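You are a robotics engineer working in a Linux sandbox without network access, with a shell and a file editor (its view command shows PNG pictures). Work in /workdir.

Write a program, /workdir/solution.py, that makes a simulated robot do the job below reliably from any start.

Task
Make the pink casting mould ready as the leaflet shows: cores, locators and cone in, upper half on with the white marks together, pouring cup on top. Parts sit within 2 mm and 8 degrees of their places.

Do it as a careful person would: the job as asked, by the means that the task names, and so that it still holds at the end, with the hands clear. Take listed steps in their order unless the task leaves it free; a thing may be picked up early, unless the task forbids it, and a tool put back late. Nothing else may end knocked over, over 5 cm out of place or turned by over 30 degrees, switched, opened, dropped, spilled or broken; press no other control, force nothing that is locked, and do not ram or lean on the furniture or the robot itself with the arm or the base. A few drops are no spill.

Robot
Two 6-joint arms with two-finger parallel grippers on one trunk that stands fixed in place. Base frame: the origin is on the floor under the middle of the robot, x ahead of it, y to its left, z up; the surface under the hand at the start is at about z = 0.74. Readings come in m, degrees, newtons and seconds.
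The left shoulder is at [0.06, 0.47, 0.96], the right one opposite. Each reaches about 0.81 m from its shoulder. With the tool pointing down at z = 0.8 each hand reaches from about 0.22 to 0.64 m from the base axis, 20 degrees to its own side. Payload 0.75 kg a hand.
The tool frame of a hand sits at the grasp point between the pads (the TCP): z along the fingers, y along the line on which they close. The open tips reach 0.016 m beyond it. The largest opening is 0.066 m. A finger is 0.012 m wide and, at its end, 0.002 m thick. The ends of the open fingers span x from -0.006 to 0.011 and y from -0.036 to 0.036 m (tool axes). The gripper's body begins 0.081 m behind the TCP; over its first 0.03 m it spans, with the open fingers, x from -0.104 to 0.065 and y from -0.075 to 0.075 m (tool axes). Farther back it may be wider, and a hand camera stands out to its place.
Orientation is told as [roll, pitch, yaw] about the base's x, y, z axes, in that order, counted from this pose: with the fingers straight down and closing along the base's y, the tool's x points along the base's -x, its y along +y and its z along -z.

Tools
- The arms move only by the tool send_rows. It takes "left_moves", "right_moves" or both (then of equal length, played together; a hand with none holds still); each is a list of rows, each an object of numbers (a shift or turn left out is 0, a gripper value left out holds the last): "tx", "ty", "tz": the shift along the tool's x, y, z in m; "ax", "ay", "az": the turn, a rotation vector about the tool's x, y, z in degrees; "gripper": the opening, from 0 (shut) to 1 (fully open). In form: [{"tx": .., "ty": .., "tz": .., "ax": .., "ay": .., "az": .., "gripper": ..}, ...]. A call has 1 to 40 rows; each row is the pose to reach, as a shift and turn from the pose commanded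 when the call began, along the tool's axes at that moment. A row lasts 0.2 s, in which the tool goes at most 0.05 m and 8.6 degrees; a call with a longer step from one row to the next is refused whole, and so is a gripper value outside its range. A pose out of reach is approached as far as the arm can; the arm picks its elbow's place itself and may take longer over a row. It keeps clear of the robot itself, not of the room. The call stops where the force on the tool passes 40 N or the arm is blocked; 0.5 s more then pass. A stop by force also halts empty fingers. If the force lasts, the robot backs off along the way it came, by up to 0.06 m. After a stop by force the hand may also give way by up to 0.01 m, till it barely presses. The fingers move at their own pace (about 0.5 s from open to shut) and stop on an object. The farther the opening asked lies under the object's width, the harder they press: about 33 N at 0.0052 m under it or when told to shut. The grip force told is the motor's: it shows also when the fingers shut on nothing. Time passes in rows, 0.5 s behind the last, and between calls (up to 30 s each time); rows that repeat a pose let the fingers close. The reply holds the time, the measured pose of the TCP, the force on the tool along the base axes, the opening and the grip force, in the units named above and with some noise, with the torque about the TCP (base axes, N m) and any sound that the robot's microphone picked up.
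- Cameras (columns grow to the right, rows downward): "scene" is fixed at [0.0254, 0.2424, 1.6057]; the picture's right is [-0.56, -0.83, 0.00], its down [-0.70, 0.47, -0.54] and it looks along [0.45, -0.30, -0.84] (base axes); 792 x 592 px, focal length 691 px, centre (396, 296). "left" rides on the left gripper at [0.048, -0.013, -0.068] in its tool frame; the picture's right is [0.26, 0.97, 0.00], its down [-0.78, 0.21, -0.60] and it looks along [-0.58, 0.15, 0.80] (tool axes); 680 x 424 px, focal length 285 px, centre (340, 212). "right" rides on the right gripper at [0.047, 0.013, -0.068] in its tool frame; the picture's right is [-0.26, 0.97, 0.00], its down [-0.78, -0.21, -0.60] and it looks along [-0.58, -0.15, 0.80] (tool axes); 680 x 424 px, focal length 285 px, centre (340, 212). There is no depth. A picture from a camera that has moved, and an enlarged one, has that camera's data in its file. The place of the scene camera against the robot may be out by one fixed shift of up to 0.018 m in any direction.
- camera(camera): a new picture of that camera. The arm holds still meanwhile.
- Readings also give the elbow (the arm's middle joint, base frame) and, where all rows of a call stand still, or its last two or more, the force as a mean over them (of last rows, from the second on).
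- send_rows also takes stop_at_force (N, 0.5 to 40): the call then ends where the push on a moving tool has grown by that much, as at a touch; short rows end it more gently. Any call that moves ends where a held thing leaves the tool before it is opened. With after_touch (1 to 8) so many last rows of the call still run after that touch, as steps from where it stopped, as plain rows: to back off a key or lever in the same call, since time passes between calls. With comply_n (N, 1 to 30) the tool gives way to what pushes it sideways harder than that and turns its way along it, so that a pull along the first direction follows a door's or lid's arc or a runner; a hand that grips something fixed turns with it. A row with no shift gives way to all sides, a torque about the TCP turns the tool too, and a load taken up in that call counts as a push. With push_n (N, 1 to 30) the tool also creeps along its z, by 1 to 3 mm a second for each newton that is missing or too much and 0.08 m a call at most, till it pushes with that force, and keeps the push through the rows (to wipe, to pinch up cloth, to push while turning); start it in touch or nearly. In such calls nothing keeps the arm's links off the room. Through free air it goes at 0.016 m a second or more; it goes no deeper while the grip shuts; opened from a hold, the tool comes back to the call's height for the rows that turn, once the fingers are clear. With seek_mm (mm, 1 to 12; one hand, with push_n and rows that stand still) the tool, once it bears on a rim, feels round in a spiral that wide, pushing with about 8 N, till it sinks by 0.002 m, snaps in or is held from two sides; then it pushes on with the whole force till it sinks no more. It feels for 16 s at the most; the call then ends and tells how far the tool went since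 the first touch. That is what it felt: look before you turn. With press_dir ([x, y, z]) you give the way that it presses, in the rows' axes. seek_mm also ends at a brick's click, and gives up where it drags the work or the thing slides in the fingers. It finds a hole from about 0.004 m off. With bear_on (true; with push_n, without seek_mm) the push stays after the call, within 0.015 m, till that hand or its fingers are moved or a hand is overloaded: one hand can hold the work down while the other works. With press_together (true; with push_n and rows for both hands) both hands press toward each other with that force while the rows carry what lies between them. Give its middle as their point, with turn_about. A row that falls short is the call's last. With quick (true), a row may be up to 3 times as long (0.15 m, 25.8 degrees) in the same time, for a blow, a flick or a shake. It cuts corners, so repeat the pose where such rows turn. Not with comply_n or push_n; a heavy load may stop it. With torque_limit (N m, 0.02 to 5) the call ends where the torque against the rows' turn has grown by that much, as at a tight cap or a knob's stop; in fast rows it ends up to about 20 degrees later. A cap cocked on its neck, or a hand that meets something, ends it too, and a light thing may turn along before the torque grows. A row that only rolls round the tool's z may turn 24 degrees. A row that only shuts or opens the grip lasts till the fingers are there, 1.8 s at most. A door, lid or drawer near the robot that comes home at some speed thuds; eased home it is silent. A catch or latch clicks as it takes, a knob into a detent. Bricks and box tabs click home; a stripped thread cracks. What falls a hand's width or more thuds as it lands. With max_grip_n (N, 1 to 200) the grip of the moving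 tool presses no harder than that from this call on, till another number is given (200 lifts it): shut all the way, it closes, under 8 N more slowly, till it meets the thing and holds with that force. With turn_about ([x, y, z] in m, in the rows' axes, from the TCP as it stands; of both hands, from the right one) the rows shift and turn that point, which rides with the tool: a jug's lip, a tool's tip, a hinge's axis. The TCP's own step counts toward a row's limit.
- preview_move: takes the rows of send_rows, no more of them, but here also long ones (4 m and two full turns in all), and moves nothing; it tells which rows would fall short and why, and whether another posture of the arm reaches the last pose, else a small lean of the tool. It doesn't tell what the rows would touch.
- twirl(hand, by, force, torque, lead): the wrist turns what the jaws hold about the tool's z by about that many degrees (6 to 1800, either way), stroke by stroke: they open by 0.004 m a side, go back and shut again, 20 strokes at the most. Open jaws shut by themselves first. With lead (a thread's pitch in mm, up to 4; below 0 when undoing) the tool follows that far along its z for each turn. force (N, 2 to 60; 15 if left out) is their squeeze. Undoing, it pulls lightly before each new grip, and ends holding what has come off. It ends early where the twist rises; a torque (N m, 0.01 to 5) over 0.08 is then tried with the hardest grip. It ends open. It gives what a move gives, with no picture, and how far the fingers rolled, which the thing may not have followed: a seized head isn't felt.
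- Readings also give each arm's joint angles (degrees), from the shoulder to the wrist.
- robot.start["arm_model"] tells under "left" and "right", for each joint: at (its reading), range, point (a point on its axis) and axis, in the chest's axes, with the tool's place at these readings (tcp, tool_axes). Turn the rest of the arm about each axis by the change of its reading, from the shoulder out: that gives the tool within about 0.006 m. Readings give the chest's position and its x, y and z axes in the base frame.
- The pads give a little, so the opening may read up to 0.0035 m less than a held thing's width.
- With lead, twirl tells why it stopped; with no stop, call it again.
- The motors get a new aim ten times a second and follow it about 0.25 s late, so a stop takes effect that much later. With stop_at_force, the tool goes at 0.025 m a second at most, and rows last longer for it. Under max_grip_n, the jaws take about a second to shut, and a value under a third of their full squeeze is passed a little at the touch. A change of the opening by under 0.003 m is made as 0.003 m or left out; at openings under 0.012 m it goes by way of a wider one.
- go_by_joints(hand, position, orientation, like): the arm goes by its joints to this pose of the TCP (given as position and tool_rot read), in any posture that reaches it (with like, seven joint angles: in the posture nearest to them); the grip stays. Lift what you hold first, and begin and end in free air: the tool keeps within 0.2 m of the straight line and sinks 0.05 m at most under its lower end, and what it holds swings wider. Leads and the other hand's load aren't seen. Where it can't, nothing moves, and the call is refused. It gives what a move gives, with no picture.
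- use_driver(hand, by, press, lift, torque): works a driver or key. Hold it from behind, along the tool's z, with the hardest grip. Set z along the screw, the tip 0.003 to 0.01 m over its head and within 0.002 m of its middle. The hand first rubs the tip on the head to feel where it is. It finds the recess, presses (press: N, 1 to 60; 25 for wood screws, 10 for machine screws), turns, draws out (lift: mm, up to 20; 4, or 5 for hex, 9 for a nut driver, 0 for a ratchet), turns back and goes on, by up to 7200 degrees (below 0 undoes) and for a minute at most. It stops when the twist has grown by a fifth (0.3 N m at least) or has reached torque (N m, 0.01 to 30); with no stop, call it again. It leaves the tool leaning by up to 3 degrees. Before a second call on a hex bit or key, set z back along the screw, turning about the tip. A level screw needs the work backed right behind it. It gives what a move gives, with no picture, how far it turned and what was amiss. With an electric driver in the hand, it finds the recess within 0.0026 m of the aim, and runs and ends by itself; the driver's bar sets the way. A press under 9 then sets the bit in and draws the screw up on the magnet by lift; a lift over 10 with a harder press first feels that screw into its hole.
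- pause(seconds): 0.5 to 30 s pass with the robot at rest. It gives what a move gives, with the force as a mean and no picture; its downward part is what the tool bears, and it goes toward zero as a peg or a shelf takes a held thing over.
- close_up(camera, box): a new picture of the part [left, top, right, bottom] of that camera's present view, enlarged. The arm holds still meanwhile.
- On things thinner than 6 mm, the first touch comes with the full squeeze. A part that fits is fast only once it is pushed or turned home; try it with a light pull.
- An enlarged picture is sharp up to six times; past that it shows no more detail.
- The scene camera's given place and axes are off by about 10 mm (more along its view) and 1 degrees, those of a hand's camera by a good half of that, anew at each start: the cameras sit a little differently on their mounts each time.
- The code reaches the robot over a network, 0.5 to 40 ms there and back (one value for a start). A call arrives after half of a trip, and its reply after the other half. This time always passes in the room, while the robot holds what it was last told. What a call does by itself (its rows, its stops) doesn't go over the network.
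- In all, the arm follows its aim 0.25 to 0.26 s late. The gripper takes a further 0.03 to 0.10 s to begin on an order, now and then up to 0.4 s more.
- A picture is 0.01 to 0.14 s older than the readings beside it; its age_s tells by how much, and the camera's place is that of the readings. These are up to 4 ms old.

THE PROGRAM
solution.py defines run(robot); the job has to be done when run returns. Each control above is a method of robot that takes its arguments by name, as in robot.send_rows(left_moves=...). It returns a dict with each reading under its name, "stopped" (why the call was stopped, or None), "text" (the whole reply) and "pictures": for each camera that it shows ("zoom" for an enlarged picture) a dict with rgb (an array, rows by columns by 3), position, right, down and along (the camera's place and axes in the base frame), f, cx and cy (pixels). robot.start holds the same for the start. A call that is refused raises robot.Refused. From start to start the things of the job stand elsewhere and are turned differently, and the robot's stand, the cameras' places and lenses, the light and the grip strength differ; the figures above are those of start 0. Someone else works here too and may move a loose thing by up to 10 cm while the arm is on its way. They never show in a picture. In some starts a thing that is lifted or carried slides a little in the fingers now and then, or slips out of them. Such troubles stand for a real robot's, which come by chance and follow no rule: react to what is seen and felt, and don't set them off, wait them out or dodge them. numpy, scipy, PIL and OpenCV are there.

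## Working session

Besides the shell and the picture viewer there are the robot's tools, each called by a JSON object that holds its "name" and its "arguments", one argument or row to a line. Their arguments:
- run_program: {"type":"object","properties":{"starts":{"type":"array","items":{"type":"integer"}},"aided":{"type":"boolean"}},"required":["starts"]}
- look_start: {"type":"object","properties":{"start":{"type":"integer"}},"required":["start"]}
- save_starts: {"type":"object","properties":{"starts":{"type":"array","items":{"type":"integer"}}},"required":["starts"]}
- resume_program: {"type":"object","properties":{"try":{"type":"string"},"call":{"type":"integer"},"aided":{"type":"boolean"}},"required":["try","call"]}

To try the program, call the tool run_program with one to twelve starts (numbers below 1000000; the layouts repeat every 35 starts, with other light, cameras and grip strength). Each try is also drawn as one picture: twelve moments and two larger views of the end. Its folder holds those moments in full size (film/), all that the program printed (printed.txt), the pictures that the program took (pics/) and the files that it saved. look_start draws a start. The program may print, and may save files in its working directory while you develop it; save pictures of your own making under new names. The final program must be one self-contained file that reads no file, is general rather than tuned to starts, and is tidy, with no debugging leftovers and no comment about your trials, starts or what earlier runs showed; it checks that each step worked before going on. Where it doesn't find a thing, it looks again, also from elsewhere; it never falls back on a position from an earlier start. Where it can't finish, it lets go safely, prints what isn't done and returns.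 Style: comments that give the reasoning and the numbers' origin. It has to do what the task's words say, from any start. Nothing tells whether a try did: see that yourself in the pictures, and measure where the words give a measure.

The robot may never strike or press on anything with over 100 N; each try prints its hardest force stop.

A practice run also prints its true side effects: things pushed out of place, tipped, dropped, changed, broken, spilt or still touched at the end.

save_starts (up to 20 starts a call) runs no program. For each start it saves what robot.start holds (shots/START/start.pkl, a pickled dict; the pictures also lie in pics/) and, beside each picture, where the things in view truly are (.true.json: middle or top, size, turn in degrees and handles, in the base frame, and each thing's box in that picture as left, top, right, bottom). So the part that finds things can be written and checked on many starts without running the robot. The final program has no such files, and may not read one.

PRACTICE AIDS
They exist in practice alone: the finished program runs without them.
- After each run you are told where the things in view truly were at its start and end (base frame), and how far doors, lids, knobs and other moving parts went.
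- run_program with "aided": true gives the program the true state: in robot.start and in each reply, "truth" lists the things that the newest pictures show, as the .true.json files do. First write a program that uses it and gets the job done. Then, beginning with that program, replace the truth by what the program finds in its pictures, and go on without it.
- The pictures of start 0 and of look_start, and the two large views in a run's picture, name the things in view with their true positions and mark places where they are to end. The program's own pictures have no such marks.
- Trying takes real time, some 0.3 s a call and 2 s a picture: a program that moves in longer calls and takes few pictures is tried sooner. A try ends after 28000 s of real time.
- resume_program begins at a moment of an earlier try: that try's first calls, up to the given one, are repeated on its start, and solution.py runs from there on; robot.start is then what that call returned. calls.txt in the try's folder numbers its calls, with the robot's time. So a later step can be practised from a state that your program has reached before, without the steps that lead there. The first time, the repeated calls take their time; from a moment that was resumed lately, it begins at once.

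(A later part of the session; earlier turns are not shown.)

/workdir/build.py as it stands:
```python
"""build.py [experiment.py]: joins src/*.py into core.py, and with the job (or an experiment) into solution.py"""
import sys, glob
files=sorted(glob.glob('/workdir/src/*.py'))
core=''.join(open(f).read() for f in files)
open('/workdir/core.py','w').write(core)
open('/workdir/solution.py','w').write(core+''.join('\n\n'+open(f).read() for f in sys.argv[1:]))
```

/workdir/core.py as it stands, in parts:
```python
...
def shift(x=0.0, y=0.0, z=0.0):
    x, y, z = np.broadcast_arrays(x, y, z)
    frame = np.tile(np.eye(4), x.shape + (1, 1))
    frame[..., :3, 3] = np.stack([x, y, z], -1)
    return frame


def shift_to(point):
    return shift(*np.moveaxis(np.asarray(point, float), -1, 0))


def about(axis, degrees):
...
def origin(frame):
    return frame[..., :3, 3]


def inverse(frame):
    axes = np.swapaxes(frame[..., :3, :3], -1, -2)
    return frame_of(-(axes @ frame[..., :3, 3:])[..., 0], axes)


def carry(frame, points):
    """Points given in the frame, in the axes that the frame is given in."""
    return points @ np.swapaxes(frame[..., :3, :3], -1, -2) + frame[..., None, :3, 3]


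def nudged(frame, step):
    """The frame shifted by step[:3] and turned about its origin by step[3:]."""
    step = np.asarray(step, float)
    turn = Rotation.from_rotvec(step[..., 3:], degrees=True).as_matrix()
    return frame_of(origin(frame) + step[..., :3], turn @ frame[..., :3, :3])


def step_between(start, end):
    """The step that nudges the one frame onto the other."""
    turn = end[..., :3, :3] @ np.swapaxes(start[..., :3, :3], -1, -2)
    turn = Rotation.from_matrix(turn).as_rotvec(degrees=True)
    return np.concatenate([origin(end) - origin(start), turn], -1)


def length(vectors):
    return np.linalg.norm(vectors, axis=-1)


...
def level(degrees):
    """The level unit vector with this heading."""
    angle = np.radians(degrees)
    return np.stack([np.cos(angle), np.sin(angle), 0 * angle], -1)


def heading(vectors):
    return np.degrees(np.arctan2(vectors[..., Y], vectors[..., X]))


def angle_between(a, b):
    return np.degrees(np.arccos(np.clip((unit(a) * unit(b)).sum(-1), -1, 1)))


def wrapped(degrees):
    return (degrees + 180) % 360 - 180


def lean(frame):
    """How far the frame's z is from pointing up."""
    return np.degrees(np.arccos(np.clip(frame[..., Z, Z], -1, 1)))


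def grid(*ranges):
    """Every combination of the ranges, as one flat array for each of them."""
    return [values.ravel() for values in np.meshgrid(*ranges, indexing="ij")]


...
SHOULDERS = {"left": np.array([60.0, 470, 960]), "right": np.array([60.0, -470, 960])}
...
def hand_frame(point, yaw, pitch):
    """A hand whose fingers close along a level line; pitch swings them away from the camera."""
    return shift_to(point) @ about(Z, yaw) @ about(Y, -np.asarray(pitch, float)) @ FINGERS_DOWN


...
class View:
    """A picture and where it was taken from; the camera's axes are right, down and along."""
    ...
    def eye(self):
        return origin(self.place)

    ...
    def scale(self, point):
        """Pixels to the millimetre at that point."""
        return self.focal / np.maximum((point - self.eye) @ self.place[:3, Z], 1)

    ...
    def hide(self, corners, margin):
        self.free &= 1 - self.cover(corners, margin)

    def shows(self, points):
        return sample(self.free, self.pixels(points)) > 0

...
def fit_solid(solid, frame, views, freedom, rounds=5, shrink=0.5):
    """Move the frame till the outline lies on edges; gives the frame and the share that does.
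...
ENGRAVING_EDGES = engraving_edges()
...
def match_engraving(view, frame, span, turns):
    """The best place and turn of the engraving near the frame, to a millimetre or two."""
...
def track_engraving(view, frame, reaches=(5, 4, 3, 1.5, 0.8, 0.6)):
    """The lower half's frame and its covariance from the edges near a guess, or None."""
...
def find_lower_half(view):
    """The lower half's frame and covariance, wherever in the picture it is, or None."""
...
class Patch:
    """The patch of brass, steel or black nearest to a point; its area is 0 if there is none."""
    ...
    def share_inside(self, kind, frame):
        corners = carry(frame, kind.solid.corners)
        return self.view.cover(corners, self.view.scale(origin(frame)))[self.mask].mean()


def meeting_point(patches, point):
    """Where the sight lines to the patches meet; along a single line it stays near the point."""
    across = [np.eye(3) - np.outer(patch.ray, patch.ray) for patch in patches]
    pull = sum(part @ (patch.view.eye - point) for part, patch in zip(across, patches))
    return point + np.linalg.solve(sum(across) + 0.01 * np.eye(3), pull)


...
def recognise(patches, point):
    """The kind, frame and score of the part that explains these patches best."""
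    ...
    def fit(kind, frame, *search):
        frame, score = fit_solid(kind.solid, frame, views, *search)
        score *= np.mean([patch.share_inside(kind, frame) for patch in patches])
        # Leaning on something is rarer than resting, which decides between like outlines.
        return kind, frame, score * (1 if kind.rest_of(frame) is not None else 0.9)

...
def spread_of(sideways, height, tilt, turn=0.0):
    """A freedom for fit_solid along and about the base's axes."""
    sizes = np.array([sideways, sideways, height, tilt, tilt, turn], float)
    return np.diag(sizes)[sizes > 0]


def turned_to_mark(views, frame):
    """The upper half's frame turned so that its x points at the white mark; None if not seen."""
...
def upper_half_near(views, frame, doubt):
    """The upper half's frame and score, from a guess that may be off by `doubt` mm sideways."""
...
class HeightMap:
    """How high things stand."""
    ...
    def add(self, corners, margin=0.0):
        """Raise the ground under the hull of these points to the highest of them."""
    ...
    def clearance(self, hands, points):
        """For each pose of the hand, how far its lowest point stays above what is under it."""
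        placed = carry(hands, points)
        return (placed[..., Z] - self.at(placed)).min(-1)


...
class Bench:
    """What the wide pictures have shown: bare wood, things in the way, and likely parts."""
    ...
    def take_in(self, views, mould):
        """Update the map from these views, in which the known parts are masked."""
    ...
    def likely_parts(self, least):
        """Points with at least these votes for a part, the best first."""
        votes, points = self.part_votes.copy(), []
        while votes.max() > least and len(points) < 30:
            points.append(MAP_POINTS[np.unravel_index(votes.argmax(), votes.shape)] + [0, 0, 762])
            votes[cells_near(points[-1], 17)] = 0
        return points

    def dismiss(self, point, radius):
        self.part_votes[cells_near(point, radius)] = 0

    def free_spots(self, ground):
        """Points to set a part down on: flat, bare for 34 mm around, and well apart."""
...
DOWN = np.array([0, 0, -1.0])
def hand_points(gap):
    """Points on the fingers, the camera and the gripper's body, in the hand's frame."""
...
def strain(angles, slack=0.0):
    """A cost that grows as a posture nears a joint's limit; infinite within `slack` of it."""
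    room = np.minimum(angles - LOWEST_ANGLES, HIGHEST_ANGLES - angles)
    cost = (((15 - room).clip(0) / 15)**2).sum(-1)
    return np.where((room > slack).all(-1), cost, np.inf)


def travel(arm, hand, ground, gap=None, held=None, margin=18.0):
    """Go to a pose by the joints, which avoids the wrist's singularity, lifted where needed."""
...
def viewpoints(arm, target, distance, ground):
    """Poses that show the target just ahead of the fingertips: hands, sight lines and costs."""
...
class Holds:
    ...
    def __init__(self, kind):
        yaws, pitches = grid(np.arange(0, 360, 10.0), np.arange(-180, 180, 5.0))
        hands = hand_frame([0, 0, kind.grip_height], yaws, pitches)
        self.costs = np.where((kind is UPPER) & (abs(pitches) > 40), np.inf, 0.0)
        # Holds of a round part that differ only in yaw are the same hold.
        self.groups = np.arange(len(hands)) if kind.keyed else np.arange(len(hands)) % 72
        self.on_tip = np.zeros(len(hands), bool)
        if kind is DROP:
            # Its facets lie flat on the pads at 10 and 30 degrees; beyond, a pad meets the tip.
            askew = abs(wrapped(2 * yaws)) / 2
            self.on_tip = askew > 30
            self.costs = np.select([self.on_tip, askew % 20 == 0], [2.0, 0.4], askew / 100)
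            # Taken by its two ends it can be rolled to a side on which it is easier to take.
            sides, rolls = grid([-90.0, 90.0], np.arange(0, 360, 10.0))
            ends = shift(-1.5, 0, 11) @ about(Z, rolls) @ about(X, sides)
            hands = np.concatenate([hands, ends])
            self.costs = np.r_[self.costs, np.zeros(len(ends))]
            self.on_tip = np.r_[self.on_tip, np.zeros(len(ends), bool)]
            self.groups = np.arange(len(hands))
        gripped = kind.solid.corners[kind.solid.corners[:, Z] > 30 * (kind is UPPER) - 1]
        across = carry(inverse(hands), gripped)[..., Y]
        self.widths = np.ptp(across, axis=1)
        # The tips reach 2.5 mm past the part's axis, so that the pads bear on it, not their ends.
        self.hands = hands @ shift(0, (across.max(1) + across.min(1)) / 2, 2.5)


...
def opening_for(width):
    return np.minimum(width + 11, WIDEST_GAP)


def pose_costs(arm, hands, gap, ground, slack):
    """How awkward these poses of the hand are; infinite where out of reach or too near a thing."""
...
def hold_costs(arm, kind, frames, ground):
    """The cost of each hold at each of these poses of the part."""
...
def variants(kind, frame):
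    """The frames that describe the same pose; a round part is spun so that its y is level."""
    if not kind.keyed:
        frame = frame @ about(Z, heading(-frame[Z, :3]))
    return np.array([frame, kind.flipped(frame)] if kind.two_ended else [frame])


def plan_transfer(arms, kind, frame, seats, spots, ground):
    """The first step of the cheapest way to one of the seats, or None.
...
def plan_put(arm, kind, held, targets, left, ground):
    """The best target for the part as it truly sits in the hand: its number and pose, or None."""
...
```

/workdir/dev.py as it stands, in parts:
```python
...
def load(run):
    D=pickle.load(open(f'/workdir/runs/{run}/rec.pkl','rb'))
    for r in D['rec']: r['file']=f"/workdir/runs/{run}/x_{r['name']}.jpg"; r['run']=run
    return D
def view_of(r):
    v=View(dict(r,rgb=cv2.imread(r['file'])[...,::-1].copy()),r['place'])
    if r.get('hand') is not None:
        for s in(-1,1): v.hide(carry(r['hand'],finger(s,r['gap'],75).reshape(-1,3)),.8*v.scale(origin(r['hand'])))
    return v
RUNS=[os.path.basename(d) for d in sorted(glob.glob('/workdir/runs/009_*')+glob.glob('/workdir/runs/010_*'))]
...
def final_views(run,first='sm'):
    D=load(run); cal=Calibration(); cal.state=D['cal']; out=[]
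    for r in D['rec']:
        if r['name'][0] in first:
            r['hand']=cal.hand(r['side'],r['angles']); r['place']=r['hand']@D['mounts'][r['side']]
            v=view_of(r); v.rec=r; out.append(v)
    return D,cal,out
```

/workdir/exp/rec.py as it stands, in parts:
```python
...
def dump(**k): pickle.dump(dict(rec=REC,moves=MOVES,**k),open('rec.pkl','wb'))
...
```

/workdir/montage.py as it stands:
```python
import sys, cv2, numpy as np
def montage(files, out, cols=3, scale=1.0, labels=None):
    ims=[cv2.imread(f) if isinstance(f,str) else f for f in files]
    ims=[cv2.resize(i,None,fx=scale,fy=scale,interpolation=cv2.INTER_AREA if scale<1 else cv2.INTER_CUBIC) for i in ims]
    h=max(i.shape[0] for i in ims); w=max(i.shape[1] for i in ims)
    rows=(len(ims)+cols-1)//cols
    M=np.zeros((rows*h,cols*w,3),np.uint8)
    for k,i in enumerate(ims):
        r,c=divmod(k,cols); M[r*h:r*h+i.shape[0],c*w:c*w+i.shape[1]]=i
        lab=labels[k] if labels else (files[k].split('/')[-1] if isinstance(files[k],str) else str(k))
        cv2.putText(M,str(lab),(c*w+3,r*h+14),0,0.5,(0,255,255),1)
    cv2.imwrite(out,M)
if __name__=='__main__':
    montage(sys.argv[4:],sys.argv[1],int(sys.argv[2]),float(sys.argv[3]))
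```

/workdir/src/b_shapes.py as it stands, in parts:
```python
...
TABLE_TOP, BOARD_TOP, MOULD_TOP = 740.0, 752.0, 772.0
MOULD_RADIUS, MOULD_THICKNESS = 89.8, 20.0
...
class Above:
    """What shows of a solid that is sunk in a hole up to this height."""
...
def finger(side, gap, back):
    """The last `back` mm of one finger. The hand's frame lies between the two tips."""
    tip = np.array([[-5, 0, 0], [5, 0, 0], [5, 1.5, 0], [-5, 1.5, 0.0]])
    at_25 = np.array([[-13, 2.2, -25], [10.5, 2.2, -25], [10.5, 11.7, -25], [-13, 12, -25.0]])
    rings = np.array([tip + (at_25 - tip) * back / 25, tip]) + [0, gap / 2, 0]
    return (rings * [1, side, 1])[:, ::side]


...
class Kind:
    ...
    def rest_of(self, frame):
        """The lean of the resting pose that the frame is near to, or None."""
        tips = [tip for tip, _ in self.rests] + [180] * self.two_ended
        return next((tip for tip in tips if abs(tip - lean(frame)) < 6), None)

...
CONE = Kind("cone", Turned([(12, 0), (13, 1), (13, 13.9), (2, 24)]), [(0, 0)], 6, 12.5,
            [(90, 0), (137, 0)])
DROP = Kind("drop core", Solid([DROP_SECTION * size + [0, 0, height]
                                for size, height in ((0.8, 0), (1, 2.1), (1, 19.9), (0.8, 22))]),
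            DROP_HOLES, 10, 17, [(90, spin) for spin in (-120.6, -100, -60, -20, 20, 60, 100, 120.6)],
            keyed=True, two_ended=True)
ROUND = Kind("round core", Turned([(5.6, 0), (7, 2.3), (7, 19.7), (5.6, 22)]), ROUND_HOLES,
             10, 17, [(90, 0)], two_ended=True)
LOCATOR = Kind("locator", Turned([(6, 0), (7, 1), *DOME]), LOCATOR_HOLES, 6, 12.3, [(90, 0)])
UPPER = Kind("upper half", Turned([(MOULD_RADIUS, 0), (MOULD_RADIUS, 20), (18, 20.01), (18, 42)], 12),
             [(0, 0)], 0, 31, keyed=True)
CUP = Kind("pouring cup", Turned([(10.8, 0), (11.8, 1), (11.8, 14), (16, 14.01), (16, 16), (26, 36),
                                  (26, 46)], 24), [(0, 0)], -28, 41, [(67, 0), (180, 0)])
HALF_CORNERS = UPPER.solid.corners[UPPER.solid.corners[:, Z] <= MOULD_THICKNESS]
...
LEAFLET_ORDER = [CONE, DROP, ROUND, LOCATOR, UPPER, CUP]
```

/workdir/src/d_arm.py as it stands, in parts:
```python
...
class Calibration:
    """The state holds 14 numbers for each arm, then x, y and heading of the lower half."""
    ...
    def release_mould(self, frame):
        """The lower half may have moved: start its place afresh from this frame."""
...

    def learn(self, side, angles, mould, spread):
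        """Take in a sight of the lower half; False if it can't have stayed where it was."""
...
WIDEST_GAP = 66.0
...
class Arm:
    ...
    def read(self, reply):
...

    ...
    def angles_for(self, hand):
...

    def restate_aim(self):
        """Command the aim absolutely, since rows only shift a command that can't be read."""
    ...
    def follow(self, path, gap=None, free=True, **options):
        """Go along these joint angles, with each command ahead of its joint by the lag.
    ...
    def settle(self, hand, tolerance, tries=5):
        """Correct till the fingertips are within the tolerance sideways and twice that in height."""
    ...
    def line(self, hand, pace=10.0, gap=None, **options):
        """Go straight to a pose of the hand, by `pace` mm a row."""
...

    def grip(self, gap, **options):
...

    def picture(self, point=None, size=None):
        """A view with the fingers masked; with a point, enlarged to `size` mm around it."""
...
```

```bash
cd /workdir; cat > src/g_scene.py <<'EOF'


# ---------------------------------------------------------------------------
# Looking: what is known of the bench, and how it is kept up to date
# ---------------------------------------------------------------------------

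# Each hand looks over its own half of the bench; one picture covers 400 mm from 300 mm up.
SURVEY_POINTS = [np.array([x, y, BOARD_TOP]) for row, y in enumerate((300, 110, -80, -300))
                 for x in (280, 430, 580)[::1 if row % 2 else -1]]
# An outline on the wood's grain alone scores about 0.15, a polished part 0.45 or more.
LEAST_SCORE = 0.28


class GivenUp(Exception):
    """The job can't be finished."""


class Part:
    def __init__(self, kind, frame):
        self.kind, self.frame = kind, frame

    def carried_by(self, frame):
        return Part(self.kind, frame @ self.frame)

    @property
    def middle(self):
        return carry(self.frame, self.kind.middle[None])[0]

    @property
    def corners(self):
        return carry(self.frame, self.kind.solid.corners)

    @property
    def blocks(self):
        return [carry(self.frame, block) for block in self.kind.blocks]

    def settled(self):
        """The part put exactly into the resting pose, and on the surface, that it is near to."""
        rest, frame = self.kind.rest_of(self.frame), self.frame
        if rest is None:
            return self
        turn = (rest - lean(frame)) * level(heading(frame[:3, Z]) + 90)
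        middle = shift_to(self.kind.middle)
        part = Part(self.kind, nudged(frame @ middle, np.r_[0, 0, 0, turn]) @ inverse(middle))
        drops = np.array([TABLE_TOP, BOARD_TOP, MOULD_TOP]) - part.corners[:, Z].min()
        drop = drops[abs(drops).argmin()]
        return part.carried_by(shift(z=drop)) if abs(drop) < 4 else self


class Scene:
    def __init__(self, robot):
        self.calibration, self.bench = Calibration(), Bench()
        self.arms = [Arm(robot, side, self.calibration) for side in ("right", "left")]
        self.unparked = list(self.arms)
        self.mould_found = False
        # Loose parts are given in the base's frame, seated ones in the lower half's.
        self.loose, self.seated = [], []
        self.chance = np.random.default_rng(0)

    @property
    def mould(self):
        return self.calibration.mould()

    @property
    def closed(self):
        return not self.empty_seats(UPPER)

    def parts(self):
        return self.loose + [part.carried_by(self.mould) for part in self.seated]

    def empty_seats(self, kind):
        return [seat for seat in kind.seats
                if all(length(origin(seat) - origin(part.frame)) > 1 for part in self.seated)]

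    def lying_about(self, kind):
        return [part for part in self.loose if part.kind is kind]

    def missing(self, kind):
        return max(len(self.empty_seats(kind)) - len(self.lying_about(kind)), 0)

    def ground(self, without=None):
        ground = HeightMap(self.bench.fixed)
        if self.mould_found:
            ground.add(carry(self.mould @ shift(z=-MOULD_THICKNESS), HALF_CORNERS))
        for part in self.parts():
            if part is not without:
                for block in part.blocks:
                    ground.add(block, 2)
        return ground

    def high_ground(self):
        """The ground for an empty hand that looks about: an unknown part may stand anywhere."""
        return HeightMap(np.maximum(self.ground().heights, 790))

    def park(self, arm):
        beside = hand_frame([380, 0.95 * SHOULDERS[arm.side][Y], 1000], 0.0, 0.0)
        travel(arm, beside, self.high_ground(), WIDEST_GAP)
        self.unparked.remove(arm)

    def use(self, arm):
        """Only one arm is over the bench at a time."""
        for other in list(self.unparked):
            if other is not arm:
                self.park(other)
        self.unparked = [arm]

    def arm_for(self, point):
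        return min(self.arms, key=lambda arm: length(point - SHOULDERS[arm.side])
                   - 50 * (arm in self.unparked))

    def look_at(self, arm, point, distance, slant, others=(), postures=()):
        """Bring the camera to see the point, some degrees from plumb and unlike these other
        views and postures. False if the arm can't."""
        self.use(arm)
        ground = self.high_ground()
        hands, sights, costs = viewpoints(arm, point, distance, ground)
        costs += ((angle_between(sights, DOWN) - slant) / 27)**2
        for view in others:
            costs += ((60 - angle_between(sights, point - view.eye)).clip(0) / 20)**2
        for angles in postures:
            costs += 3 * np.exp(-(length(arm.angles_for(hands) - angles) / 70)**2)
        # A little chance keeps a repeated look from being the very same.
        costs += self.chance.uniform(0, 0.3, len(costs))
        if np.isfinite(costs).any():
            travel(arm, hands[costs.argmin()], ground, WIDEST_GAP)
        return np.isfinite(costs).any()

    @staticmethod
    def mask(view, parts):
        for part in parts:
            for block in part.blocks:
                view.hide(block, 1.5 * view.scale(part.middle))
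        return view

    def sight_mould(self, arm, view):
        """The lower half's frame as this view shows it, or None. Corrects the calibration."""
        found, free, before = None, view.free.copy(), arm.hand
        if self.mould_found:
            self.mask(view, [part.carried_by(self.mould) for part in self.seated])
            found = track_engraving(view, match_engraving(view, self.mould, 20, (-3, 0, 3)))
            view.free = free
        # A heavy load bends the arm more than its model knows, so such a sight teaches nothing.
        if not (found and (arm.load or self.calibration.learn(arm.side, arm.angles, *found))):
            found = find_lower_half(view)
            if not found:
                return None
            self.calibration.release_mould(found[0])
            self.calibration.learn(arm.side, arm.angles, *found)
            self.mould_found = True
        view.place = arm.hand @ inverse(before) @ view.place
        return arm.hand @ inverse(before) @ found[0]

    def find_mould(self):
        """Look for the lower half where it was last, or else from the bench's middle outwards."""
        first = origin(self.mould) if self.mould_found else np.array([440, -40, MOULD_TOP])
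        for point in [first, *sorted(SURVEY_POINTS, key=lambda point: length(point - first))]:
            arm = self.arm_for(point)
            if self.look_at(arm, point, 300, 0) and self.sight_mould(arm, arm.picture()) is not None:
                return
        raise GivenUp("the lower half can't be found")

    def find_mount(self, arm):
        """The black fingertips may stand before something dark; then try over the bare board."""
        found = [arm.find_mount()]
        for point in SURVEY_POINTS[4:8]:
            if found[-1][0] < 0.8 and self.look_at(arm, point, 220, 20):
                found.append(arm.find_mount())
        arm.mount = max(found, key=lambda fit: fit[0])[1]

    def calibrate(self, arm):
        """Five sights of the lower half from unlike postures bring the model to about 0.5 mm."""
        postures = []
        for distance in (280, 200, 260, 200, 170, 300, 240, 200, 260):
            if len(postures) < 5 and self.look_at(arm, origin(self.mould), distance, 15,
                                                  postures=postures):
                if self.sight_mould(arm, arm.picture()) is not None:
                    postures.append(arm.angles)
        if len(postures) < 3:
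            self.find_mould()

    def prepare(self):
        for arm in self.arms:
            arm.restate_aim()
        for arm in self.arms:
            self.find_mount(arm)
        self.find_mould()
        for arm in self.arms:
            self.calibrate(arm)
        self.survey(SURVEY_POINTS)

    def survey(self, points, least=0.25):
        """Map the bench around these points, and examine what may be a missing part."""
        views = []
        for point in points:
            arm = self.arm_for(point)
            if self.look_at(arm, point, 300, 0):
                views.append(arm.picture())
                if not self.closed and length(point - origin(self.mould)) < 150:
                    self.sight_mould(arm, views[-1])
        self.bench.take_in([self.mask(view, self.parts()) for view in views], self.mould)
        if self.missing(UPPER) and self.bench.upper_half_at is not None:
            self.examine_upper_half(self.bench.upper_half_at)
        while True:
            count = sum(self.missing(kind) for kind in LEAFLET_ORDER if kind is not UPPER)
            points = self.bench.likely_parts(least)[:count]
            if not points:
                return
            self.examine(min(points, key=lambda point: length(point - origin(self.unparked[0].hand))))

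    def search(self, kind, last_seen=None):
        """Look for a missing part: where it was last seen, then all over, each time less choosy."""
        if last_seen is not None and self.missing(kind):
            ring = last_seen * [1, 1, 0] + [0, 0, BOARD_TOP] + 70 * level(np.arange(0, 360, 90.0))
            self.survey(ring.clip([280, -330, 0], [580, 330, BOARD_TOP]))
        for least in (0.25, 0.18, 0.12):
            if self.missing(kind):
                self.survey(SURVEY_POINTS + self.chance.uniform(-40, 40, (12, 3)) * [1, 1, 0], least)

    def examine(self, point):
        """See from two sides what lies at the point, and note it if it is a part."""
        self.bench.dismiss(point, 17)
        arm, patches = self.arm_for(point), []
        for _ in range(3):
            if len(patches) < 2 and self.look_at(arm, point, 170, 32, [seen.view for seen in patches]):
                patch = Patch(self.mask(arm.picture(point, 100), self.parts()), point)
                if not patch.area and not patches:
                    return
                if patch.area:
                    patches.append(patch)
                    point = meeting_point(patches, point)
        kind, frame, score = recognise(patches, point) if len(patches) == 2 else (None, None, 0)
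        if score > LEAST_SCORE:
            part = Part(kind, frame).settled()
            self.bench.dismiss(part.middle, 2 * kind.radius)
            self.loose = [other for other in self.loose if length(other.middle - part.middle) > 10]
            self.loose.append(part)

    def examine_upper_half(self, point):
        arm, views = self.arm_for(point), []
        for _ in range(4):
            if self.look_at(arm, point, 260, 30, views):
                views.append(arm.picture(point, 240))
            if len(views) >= 2:
                frame, score = upper_half_near(views, shift_to(point) @ shift(z=-MOULD_THICKNESS), 6)
                frame = turned_to_mark(views, frame)
                if score > LEAST_SCORE and frame is not None:
                    self.loose.append(Part(UPPER, frame).settled())
                    self.bench.dismiss(point, MOULD_RADIUS)
                    return

    def confirm(self, arm, part):
        """The part as a last look from just above shows it, or None if it has gone."""
        kind, resting = part.kind, part.kind.rest_of(part.frame) is not None
        view = arm.picture() if kind is UPPER else arm.picture(part.middle, 2 * kind.height + 20)
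        freedom = spread_of(2, 0.5 if resting else 1.2, 0 if resting else 2,
                            0 if kind is UPPER or lean(part.frame) < 1 and not kind.keyed else 5)
        frame, score = fit_solid(kind.solid, part.frame, [view], freedom, 6, 0.6)
        if kind is not UPPER:
            patch = Patch(view, part.middle)
            score *= patch.area > 0 and patch.share_inside(kind, frame)**0.5
        return Part(kind, frame) if score > LEAST_SCORE else None

    def lose(self, part):
        """The part is not where it was thought to be."""
        self.loose = [other for other in self.loose if other is not part]
        if part.kind is not UPPER:
            self.examine(part.middle)
        self.search(part.kind, part.middle)
EOF
cat > src/h_job.py <<'EOF'


# ---------------------------------------------------------------------------
# The job
# ---------------------------------------------------------------------------

GRIP_FORCE = 200
UPPER_HALF_MASS = 0.5
# How far over its seat a part that misses its hole comes to rest.
ENTRIES = {CONE: 4, DROP: 10, ROUND: 8, LOCATOR: 6, UPPER: 14, CUP: 14}


def seat_fit(part, views, mould):
    """How far a part is from its seat, in mm at its worst corner, and the score of that fit."""
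    seat, kind = part.carried_by(mould), part.kind
    solid = Above(kind.solid, ENTRIES[kind] + 1)
    fits = [fit_solid(solid, seat.frame, views, spread_of(0.3, 0.5, 0.5, kind.keyed), 4, 0.6),
            fit_solid(solid, shift(z=3) @ seat.frame, views, spread_of(1, 3, 4, 3 * kind.keyed), 6, 0.6)]
    # The freer fit always scores a little better, so it counts only if it does so clearly.
    frame, score = fits[int(fits[1][1] > fits[0][1] + 0.08)]
    return length(Part(kind, frame).corners - seat.corners).max(), score


class Job:
    def __init__(self, robot):
        self.scene = Scene(robot)
        self.arm = None
        # The part in the hand, in the hand's frame; the grip's width; where it may be set down.
        self.held, self.width, self.stages = None, 0.0, None
        self.checked = False

    def undone(self):
        return [kind for kind in LEAFLET_ORDER if self.scene.empty_seats(kind)]

    def work(self):
        """Take one step after another; 14 parts need 28 if all goes well."""
        stopped = False
        for _ in range(120):
            try:
                if stopped:
                    self.back_off()
                stopped = False
                if self.scene.bench.board is None:
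                    self.scene.prepare()
                elif self.held:
                    self.deliver()
                elif not self.undone():
                    return
                elif self.undone()[0] is UPPER and not self.checked:
                    self.check_open_mould()
                else:
                    self.fetch(self.undone()[0])
            except Blocked:
                stopped = True
        raise GivenUp("too many tries have failed")

    def back_off(self):
        for arm in self.scene.unparked:
            arm.line(shift(z=30) @ arm.hand)
            arm.restate_aim()

    def fetch(self, kind):
        scene = self.scene
        if not scene.lying_about(kind):
            scene.search(kind)
        seats = [scene.mould @ seat for seat in scene.empty_seats(kind)]
        hand = origin(scene.unparked[0].hand)
        for part in sorted(scene.lying_about(kind), key=lambda part: length(part.middle - hand)):
            spots = [] if kind is UPPER else scene.bench.free_spots(scene.ground())
            plan = plan_transfer(scene.arms, kind, part.frame, seats, spots, scene.ground(part))
            if plan:
                self.arm, hand, self.width, part.frame, targets, left = plan
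                self.stages = targets[len(seats):], left[len(seats):]
                return self.pick(part, hand)
        raise GivenUp(f"no {kind.name} can be found or reached")

    def pick(self, part, hand):
        scene, arm = self.scene, self.arm
        scene.use(arm)
        ground, hold = scene.ground(), inverse(part.frame) @ hand
        # From 40 mm up the part shows between the open fingers.
        rise = np.clip(10 - ground.clearance(hand, hand_points(WIDEST_GAP)), 40, 70)
        travel(arm, shift(z=rise) @ hand, ground, WIDEST_GAP)
        seen = scene.confirm(arm, part)
        if seen is None:
            return scene.lose(part)
        hand = seen.frame @ hold
        arm.grip(opening_for(self.width))
        arm.line(hand, 7)
        arm.settle(hand, 1.2, 2)
        # The pads centre the part and square it up; the rest of the hand's miss stays.
        miss = step_between(np.eye(4), inverse(arm.hand) @ hand) * [1, 0, 1, 0, 1, 1]
        arm.grip(0, max_grip_n=GRIP_FORCE)
        if not self.gripping():
            self.let_go()
            return scene.lose(part)
        scene.loose.remove(part)
        self.held = Part(part.kind, nudged(np.eye(4), miss) @ inverse(hold))
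        arm.load = UPPER_HALF_MASS * (part.kind is UPPER)
        arm.line(shift(z=30) @ arm.hand, 8)

    def gripping(self):
        """The pads give, so the opening reads up to 3.5 mm under the part's width."""
        return self.width - 5 < self.arm.gap < self.width + 2.5

    def let_go(self):
        arm = self.arm
        arm.follow(arm.angles[None], free=False)
        arm.grip(max(opening_for(self.width), arm.gap + 8))
        self.held, arm.load = None, 0.0
        arm.line(shift(z=35) @ arm.hand, 8)

    def see_held(self, sunk=-1):
        """Measure how the part sits in the fingers; gives the fit's score."""
        arm, kind = self.arm, self.held.kind
        part, solid = self.held.carried_by(arm.hand), Above(kind.solid, sunk)
        view = arm.picture() if kind is UPPER else arm.picture(part.middle, 1.8 * kind.height)
        (ahead, across, along), up, still = arm.hand[:3, :3].T, part.frame[:3, Z], np.zeros(3)
        slides = [np.r_[ahead, still], np.r_[0.3 * across, still], np.r_[along, still]]
        slides += [np.r_[still, 4 * up]] * (kind is DROP)
        turns = [np.r_[still, 3 * across], np.r_[still, np.cross(across, up)]]
        fits = [fit_solid(solid, part.frame, [view], np.array(slides), 5, 0.6),
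                fit_solid(solid, part.frame, [view], 2 * np.array(slides + turns), 7, 0.6)]
        # A swing between the pads hardly changes the outline, so it counts only if it is plain.
        frame, score = fits[int(fits[1][1] > fits[0][1] + 0.05 or kind is UPPER)]
        marked = turned_to_mark([view], frame) if kind is UPPER else None
        if score > LEAST_SCORE:
            self.held = Part(kind, inverse(arm.hand) @ (frame if marked is None else marked))
        return score

    def hand_for(self, goal, height):
        """The hand's pose that has the held part so high over the goal."""
        return shift(z=height) @ goal @ inverse(self.held.frame)

    def carry_over(self, goal, height):
        travel(self.arm, self.hand_for(goal, height), self.scene.ground(), held=self.held.corners)

    def deliver(self):
        scene, arm, kind = self.scene, self.arm, self.held.kind
        if not self.gripping():
            part, self.held, arm.load = self.held.carried_by(arm.hand), None, 0.0
            return scene.lose(part.carried_by(shift(z=BOARD_TOP + 10 - part.middle[Z])))
        if self.see_held() < LEAST_SCORE:
            return self.set_aside()
        seats = [scene.mould @ seat for seat in scene.empty_seats(kind)]
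        put = plan_put(arm, kind, self.held.frame, np.concatenate([seats, self.stages[0]]),
                       np.r_[np.zeros(len(seats)), self.stages[1]], scene.ground())
        if put is None:
            self.set_aside()
        elif put[0] < len(seats):
            self.insert(inverse(scene.mould) @ put[1])
        else:
            self.set_down(put[1])

    def set_down(self, goal):
        arm = self.arm
        self.carry_over(goal, 25)
        self.see_held()
        arm.line(self.hand_for(goal, 4), 6)
        arm.line(self.hand_for(goal, -1), 2, free=False)
        part = self.held.carried_by(arm.hand).settled()
        self.let_go()
        self.scene.loose.append(part)

    def set_aside(self):
        """Set the part down, turned as it is, on the nearest free spot."""
        scene, part = self.scene, self.held.carried_by(self.arm.hand)
        ground = scene.ground()
        foot = np.r_[part.middle[:2], part.corners[:, Z].min()]
        goals = shift_to(scene.bench.free_spots(ground) - foot) @ part.frame
        costs = pose_costs(self.arm, self.hand_for(goals, 4), opening_for(self.width), ground, 0)
        goals = goals[np.argsort(costs.clip(max=99) + length(origin(goals) - foot) / 100)]
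        self.set_down(goals[0])

    def see_mould(self):
        """The lower half's frame as it is seen past the held part, or None."""
        scene, arm = self.scene, self.arm
        view = scene.mask(arm.picture(), [self.held.carried_by(arm.hand)] if self.held else [])
        if not scene.closed:
            return scene.sight_mould(arm, view)
        frame, score = fit_solid(UPPER.solid, scene.mould, [view], spread_of(2, 1, 0), 6, 0.6)
        return frame if score > LEAST_SCORE else None

    def peek_past_upper_half(self, goal):
        """The upper half hides what is under it, so hold it aside to see the lower one."""
        arm, ground = self.arm, self.scene.ground()
        bearings, distances, heights = grid(np.arange(0, 360, 20.0), [90, 130, 170], [70, 110])
        hands = shift_to(distances[:, None] * level(bearings)) @ self.hand_for(goal, heights)
        costs = strain(arm.angles_for(hands)) + distances / 170
        costs[ground.clearance(hands, self.held.corners) < 25] = np.inf
        for number in np.flatnonzero(np.isfinite(costs)):
            view = View(arm.robot.start["pictures"][arm.side], hands[number] @ arm.mount)
            for side in (-1, 1):
                view.hide(carry(hands[number], finger(side, arm.gap, 75).reshape(-1, 3)), 0)
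            self.scene.mask(view, [self.held.carried_by(hands[number])])
            costs[number] -= 4 * view.shows(carry(self.scene.mould, ENGRAVING_EDGES[0])).mean()
        for number in np.argsort(costs)[:3]:
            if np.isfinite(costs[number]):
                travel(arm, hands[number], ground, held=self.held.corners)
                mould = self.see_mould()
                if mould is not None:
                    return mould
        return None

    def insert(self, seat):
        scene, arm, kind = self.scene, self.arm, self.held.kind
        entry, mould = ENTRIES[kind], scene.mould
        if kind is UPPER:
            seen = self.peek_past_upper_half(mould @ seat)
        else:
            # The seated parts stand up to 18 mm over the top.
            self.carry_over(mould @ seat, max(kind.depth, entry) + 22)
            seen = self.see_mould()
        if seen is not None and length(step_between(mould, seen)) > 12:
            return
        mould = mould if seen is None else seen
        if kind is UPPER:
            self.carry_over(mould @ seat, entry + 22)
        for _ in range(6):
            arm.line(self.hand_for(mould @ seat, entry + 5), 5)
            self.see_held()
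            seen = None if kind is UPPER else self.see_mould()
            mould = mould if seen is None else seen
            arm.line(self.hand_for(mould @ seat, entry + 1.5), 2)
            arm.settle(self.hand_for(mould @ seat, entry + 1), 0.5, 3)
            arm.line(self.hand_for(mould @ seat, -1), 2.5, free=False)
            self.see_held(entry if kind is not UPPER else -1)
            if self.height_over(mould @ seat) < min(entry - 2, 3):
                self.let_go()
                return self.note_seated(Part(kind, seat))
        arm.line(self.hand_for(mould @ seat, entry + 22), 5)
        self.set_aside()

    def height_over(self, goal):
        return origin(self.arm.hand @ self.held.frame)[Z] - origin(goal)[Z]

    def note_seated(self, part):
        self.scene.seated.append(part)

    def check_open_mould(self):
        self.checked = True

    def finish(self):
        if self.held:
            self.set_aside()
        for arm in list(self.scene.unparked):
            self.scene.park(arm)


def run(robot):
    job = Job(robot)
    try:
        job.work()
    except GivenUp as reason:
        print(f"Giving up: {reason}.")
    job.finish()
    for kind in job.undone():
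        print(f"Not done: {len(job.scene.empty_seats(kind))} x {kind.name}")
EOF
python - <<'EOF'
def sub(path, old, new):
    s=open(path).read(); assert s.count(old)==1,(path,old,s.count(old)); open(path,'w').write(s.replace(old,new))
sub('/workdir/src/f_plan.py','''        self.costs = np.where((kind is UPPER) & (abs(pitches) > 40), np.inf, 0.0)
''','''        self.costs = np.zeros(len(hands))
        if kind is UPPER:
            # The camera sees the white mark between the fingers up to 40 degrees to either side.
            self.costs = np.select([abs(pitches) > 40, abs(wrapped(yaws)) > 30], [np.inf, 1.5])
''')
EOF
cat > t3.py <<'EOF'
"""offline planner test on recorded benches with random part poses"""
from dev import *
import sys
class R: pass
rng=np.random.default_rng(1)
for run in RUNS[:int(sys.argv[1])]:
    D,cal,V=final_views(run,'sm'); r=R(); r.start=pickle.load(open('shots/0/start.pkl','rb'))
    S=Scene(r); S.calibration.state=cal.state; S.mould_found=True; S.bench.take_in(V,cal.mould())
    off=origin(cal.mould())-np.array([t for t in D['things'] if t['name']=='lower mould half'][0]['centre'])*1000; off[2]=0
    KN={'drop core':DROP,'round core':ROUND,'domed locator':LOCATOR,'spreader cone':CONE,'upper mould half':UPPER,'pouring cup':CUP}
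    for t in D['things']:
        if t['name'] not in KN: continue
        k=KN[t['name']]; c=np.array(t['centre'])*1000+off
        if any(length((p.middle-c)[:2])<5 for p in S.loose): continue
        z=752 if abs(c[0]-origin(S.bench.board)[0])<120 else 740
        rest=min(k.rests,key=lambda r:abs(r[0]-t['tilt'])+rng.uniform()*.1)
        if k is DROP and rng.uniform()<.3: rest=k.rests[rng.integers(1,9)]
        S.loose.append(Part(k,k.resting(np.r_[c[:2],z],t['yaw']-90. if rest[0]==0 else rng.uniform(0,360),*rest)))
    out=[]
    for kind in LEAFLET_ORDER:
        for part in S.lying_about(kind)[:len(kind.seats)]:
            s=kind.name[:2]+':'
            for step in range(5):
                t0=time.time(); seats=[S.mould@x for x in S.empty_seats(kind)]
                spots=[] if kind is UPPER else S.bench.free_spots(S.ground())
                plan=plan_transfer(S.arms,kind,part.frame,seats,spots,S.ground(part))
                if not plan: s+=' NOPLAN %.0f %s'%(lean(part.frame),part.middle); break
                arm,hand,w,f,targets,left=plan; S.loose.remove(part); held=inverse(hand)@f
                put=plan_put(arm,kind,held,targets,left,S.ground())
                if put is None: s+=' NOPUT'; break
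                s+='%s%.0f/%.0f'%(arm.side[0],180-lean(hand),180-lean(put[1]@inverse(held)))+('(%.0f,%.1fs)'%(lean(f),time.time()-t0) if put[0]>=len(seats) else '')+('y%.0f'%heading(-inverse(held)[:3,0]) if kind is UPPER else '')
                if put[0]<len(seats): S.seated.append(Part(kind,inverse(S.mould)@put[1])); break
                part=Part(kind,put[1]); S.loose.append(part)
            out.append(s)
    print(run,' '.join(out),flush=True)
EOF
python build.py; timeout 570 python t3.py 10
```

```text
009_start20 co: NOPLAN 137 [614.06 137.25 750.26] dr:l40/40(90,2.2s)l45/45 dr: NOPLAN 90 [348.06 -45.75 758.11] dr:l5/5 dr:l35/35 ro:l10/10 ro:l10/10 ro:l25/25 ro:l30/30 lo:l0/0(90,0.3s)l40/50 lo:l10/10 lo: NOPLAN 0 [572.06   6.25 761.99] up:r10/10y20 po: NOPLAN 67 [626.06 224.25 759.46]
009_start6 co:l10/10 dr:l0/0 dr:r0/0 dr: NOPLAN 90 [282.07 210.29 746.11] dr: NOPLAN 90 [561.07 -22.71 746.54] ro:r15/15 ro:l0/0 ro:l5/5 ro:l20/20 lo:l5/5 lo:l10/10 lo:r10/10(90,0.3s)r45/45 up:r0/0y-10 po:l10/10
010_start0 co: NOPLAN 137 [610.53  28.74 750.26] dr:l15/15 dr:r0/0 dr:l5/5(0,1.7s)r0/0 dr:r20/20 ro:r0/0 ro:l15/15 ro:l20/20 ro:r30/30 lo:l20/20 lo:r20/20 lo:l25/25 up:r0/0y10 po:l25/25
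010_start13 co:r10/10 dr:l5/5 dr:l20/20 dr:l10/10 dr: NOPLAN 90 [542.11  51.87 746.11] ro:l5/5 ro:l10/10 ro:l20/20 ro:r20/20 lo:l5/5 lo:l5/5 lo:r10/10 up:r0/0y20 po:l15/15
010_start16 co:l40/40 dr:l10/30(90,1.5s)r50/40 dr:l25/25 dr:r45/45 dr:r15/15 ro:r0/0 ro:l25/25 ro:l5/5(0,0.2s)r5/5 ro:r40/40 lo:l5/5(90,0.2s)r40/50 lo:l30/30 lo:l10/10(0,0.1s)r20/20 up:r10/10y10 po: NOPLAN 67 [656.37 147.52 759.46]
010_start18 co:r5/5 dr:l21/40(90,2.6s)l40/50(90,1.9s)r0/0 dr:l5/5 dr:l20/20 dr: NOPLAN 90 [280.17 -85.83 746.54] ro:l5/5 ro:l10/10 ro:l25/25 ro:r25/25 lo:l5/5 lo:l10/10 lo:r35/35 up:r0/0y-0 po:l15/15
010_start2 co:l25/25 dr:l10/10 dr:r0/40(90,2.4s)l50/40 dr:l30/10(90,2.5s)l40/50(90,1.7s)r5/5 dr:l0/40(90,2.4s)l40/50(90,1.7s)r5/5 ro:l10/10 ro:l15/15 ro: NOPUT ro:r25/25 lo:l10/10 lo:r15/15 lo:r10/10 up:r0/0y20 po:l20/20
010_start23 co:l20/20 dr:l40/50(90,1.7s)l5/5 dr:r0/0 dr:l20/20 dr:l25/25 ro:l10/10 ro:l5/5(90,0.3s)l45/45 ro:l25/25 ro:r20/20 lo:l0/0 lo:r20/20 lo:r15/15 up:r0/0y20 po:l20/20
010_start31 co:l10/10 dr:l0/40(90,2.6s)l50/40 dr:l0/0 dr:l0/0 dr:l30/30(0,1.9s)l10/10 ro:l0/0 ro:l0/0 ro:l5/5 ro:l10/10 lo:l0/0 lo:l0/0 lo:l15/15 up:r0/0y-30 po:l17/50
010_start34 co: NOPLAN 137 [565.56 -93.18 750.26] dr:l0/0 dr:l20/20(90,2.9s)l45/45 dr:l0/0(90,2.9s)l45/45 dr:l10/10(90,2.8s)l45/45 ro:r0/0 ro:l0/0 ro:l5/5 ro:l20/20 lo:l0/0 lo:l5/5 lo:r20/20 up:r0/0y-30 po:l10/10
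```

```bash
cd /workdir; cat > t4.py <<'EOF'
from dev import *
import sys
class R: pass
def scene_of(run):
    f=f'/tmp/scene_{run}.pkl'
    r=R(); r.start=pickle.load(open('shots/0/start.pkl','rb')); S=Scene(r); S.mould_found=True
    if not os.path.exists(f):
        D,cal,V=final_views(run,'sm'); S.calibration.state=cal.state; S.bench.take_in(V,cal.mould())
        KN={'drop core':DROP,'round core':ROUND,'domed locator':LOCATOR,'spreader cone':CONE,'upper mould half':UPPER,'pouring cup':CUP}
        off=origin(cal.mould())-np.array([t for t in D['things'] if t['name']=='lower mould half'][0]['centre'])*1000; off[2]=0; P=[]
        RR=[r for r in D['rec'] if 'thing' in r]
        for a,b in zip(RR[::2],RR[1::2]):
            t=a['thing']; k=KN[t['name']]; c=np.array(t['centre'])*1000+off
            if t.get('tilt',0)<5 or k is UPPER: p=Part(k,shift_to(c-k.middle)@about(Z,t['yaw']-90.))
            else:
                V=[view_of(a),view_of(b)]; Q=[Patch(v,c) for v in V]; kk,fr,sc=recognise([q for q in Q if q.area],c); p=Part(k,fr).settled()
            P=[q for q in P if length((q.middle-p.middle)[:2])>5]+[p]
        pickle.dump((cal.state,S.bench,[(p.kind.name,p.frame) for p in P]),open(f,'wb'))
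    S.calibration.state,S.bench,P=pickle.load(open(f,'rb'))
    S.loose=[Part([k for k in LEAFLET_ORDER if k.name==n][0],fr) for n,fr in P]
    return S
def chain(S,part,verbose=True):
    kind=part.kind; s=kind.name[:2]+':'
    for step in range(5):
        t0=time.time(); seats=[S.mould@x for x in S.empty_seats(kind)]
        spots=[] if kind is UPPER else S.bench.free_spots(S.ground())
        plan=plan_transfer(S.arms,kind,part.frame,seats,spots,S.ground(part))
        if not plan:
            g=S.ground(part)
            return s+' NOPLAN[lean %.0f head %.0f %s takes %s puts %s]'%(lean(part.frame),heading(part.frame[:3,2]),part.middle.round(),[int(np.isfinite(hold_costs(a,kind,variants(kind,part.frame),g)).sum()) for a in S.arms],[np.isfinite(hold_costs(a,kind,np.array(seats),g)).sum(1).tolist() for a in S.arms])
        arm,hand,w,f,targets,left=plan; S.loose.remove(part); held=inverse(hand)@f; arm.gap=w
        put=plan_put(arm,kind,held,targets,left,S.ground())
        if put is None: return s+' NOPUT'
        s+='%s%.0f/%.0f'%(arm.side[0],180-lean(hand),180-lean(put[1]@inverse(held)))+('(%.0f,%.1fs)'%(lean(f),time.time()-t0) if put[0]>=len(seats) else '')
        if put[0]<len(seats): S.seated.append(Part(kind,inverse(S.mould)@put[1])); return s
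        part=Part(kind,put[1]); S.loose.append(part)
    return s+' LOOP'
if __name__=='__main__':
    for run in RUNS:
        S=scene_of(run); out=[]
        for kind in LEAFLET_ORDER:
            for part in S.lying_about(kind)[::-1][:len(kind.seats)]: out.append(chain(S,part))
        print(run,' '.join(out),flush=True)
EOF
timeout 570 python t4.py
```

```text
Traceback (most recent call last):
  File "/workdir/t4.py", line 40, in <module>
    S=scene_of(run); out=[]
  File "/workdir/t4.py", line 13, in scene_of
    t=a['thing']; k=KN[t['name']]; c=np.array(t['centre'])*1000+off
                    ~~^^^^^^^^^^^
KeyError: 'folded work t-shirt'
```

```bash
cd /workdir; sed -i "s/t=a\['thing'\]; k=KN\[t\['name'\]\]; c=/t=a['thing']; k=KN.get(t['name'])\n            if k is None: continue\n            c=/" t4.py; timeout 570 python t4.py
```

```text
009_start20 co: NOPLAN[lean 137 head -54 [616. 136. 750.] takes [0, 3] puts [[260], [140]]] dr:r0/0 dr:l10/10 dr:l30/30 dr:l20/20 ro:l10/10 ro:l10/10 ro:l30/30 ro:l30/30 lo: NOPLAN[lean 0 head 0 [572.   6. 762.] takes [0, 0] puts [[469, 91, 38], [164, 14, 214]]] lo:l10/10 lo:l0/0(90,0.3s)l40/50 up:r10/10 po: NOPLAN[lean 67 head 6 [629. 223. 759.] takes [0, 14] puts [[257], [157]]]
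009_start6 co:l9/25 dr:r0/0 dr: NOPLAN[lean 90 head 11 [561. -20. 746.] takes [0, 0] puts [[383, 133, 347], [56, 239, 456]]] dr:l0/0 dr:l10/10 ro:r15/15 ro:l0/0 ro:l5/5 ro:l20/20 lo: NOPLAN[lean 47 head 0 [220. -27. 740.] takes [0, 0] puts [[445, 195, 67], [235, 37, 358]]] lo:l5/5 lo:l5/5 up:r0/0 po:l10/10
010_start0 co: NOPLAN[lean 137 head -3 [611.  30. 750.] takes [0, 0] puts [[435], [76]]] dr:r0/0 dr:l15/15 dr:r20/20 dr:l5/5(0,1.8s)r0/0 ro:r0/0 ro:l15/15 ro:r30/30 ro:l40/40 lo:l20/20 lo:l25/25 lo:l0/0(0,0.2s)r10/10 up:r0/0 po:l25/25
010_start13 co:r7/40 dr:l25/25 dr:r10/10 dr:l25/25 dr:l10/10 ro:l5/5 ro:l10/10 ro:l20/20 ro:l25/25 lo:l5/5 lo:l5/5 lo:l40/40 up:r0/0 po:l15/15
010_start16 co:l40/40 dr:r0/0 dr:r20/20 dr:l25/25 dr:l0/0(0,1.2s)r20/20 ro:r0/0 ro:l25/25 ro:l5/5(0,0.2s)r5/5 ro:r40/40 lo:r30/30 lo:l30/30 lo:l45/45(90,0.1s)r20/20 up:r10/10 po: NOPLAN[lean 67 head -42 [658. 146. 759.] takes [0, 6] puts [[280], [38]]]
010_start18 co:r5/5 dr:r0/0 dr:l5/5 dr:l25/25 dr:l20/20 ro:l5/5 ro:l10/10 ro:l25/25 ro:l30/30 lo:l35/35 lo:l10/10 lo:l40/40 up:r0/0 po:l15/15
010_start2 co:l16/50 dr:r3/0(90,2.2s)r45/45 dr:l3/0(90,2.2s)r50/40 dr:r15/15 dr:l30/30 ro:l10/10 ro:l15/15 ro:l30/30 ro:l35/35 lo:r10/10 lo:l15/15 lo:l20/20 up:r0/0 po:l20/20
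010_start23 co:l20/20 dr:r0/0 dr:l5/5 dr:l20/20 dr:l25/25 ro:l10/10 ro:l10/10 ro:l25/25 ro:l0/0(90,0.3s)r45/45 lo:l0/0 lo:r15/15 lo:l35/35 up:r0/0 po:l20/20
010_start31 co:l10/10 dr:l30/30 dr:l5/5 dr:l0/0 dr:l10/10 ro:l0/0 ro:l0/0 ro:l5/5 ro:l10/10 lo:l10/10 lo:l0/0 lo:l15/15 up:r0/0 po: NOPLAN[lean 67 head -2 [577. 266. 759.] takes [0, 0] puts [[546], [452]]]
010_start34 co: NOPLAN[lean 137 head 2 [566. -92. 750.] takes [7, 0] puts [[407], [250]]] dr: NOPLAN[lean 90 head 1 [553. 100. 746.] takes [0, 4] puts [[525, 413, 183, 369], [213, 114, 278, 448]]] dr:l0/0 dr:l15/15 dr:l15/15 ro:r0/0 ro:l0/0 ro:l5/5 ro:l20/20 lo:l0/0 lo:l5/5 lo:l25/25 up:r0/0 po:l10/10
```

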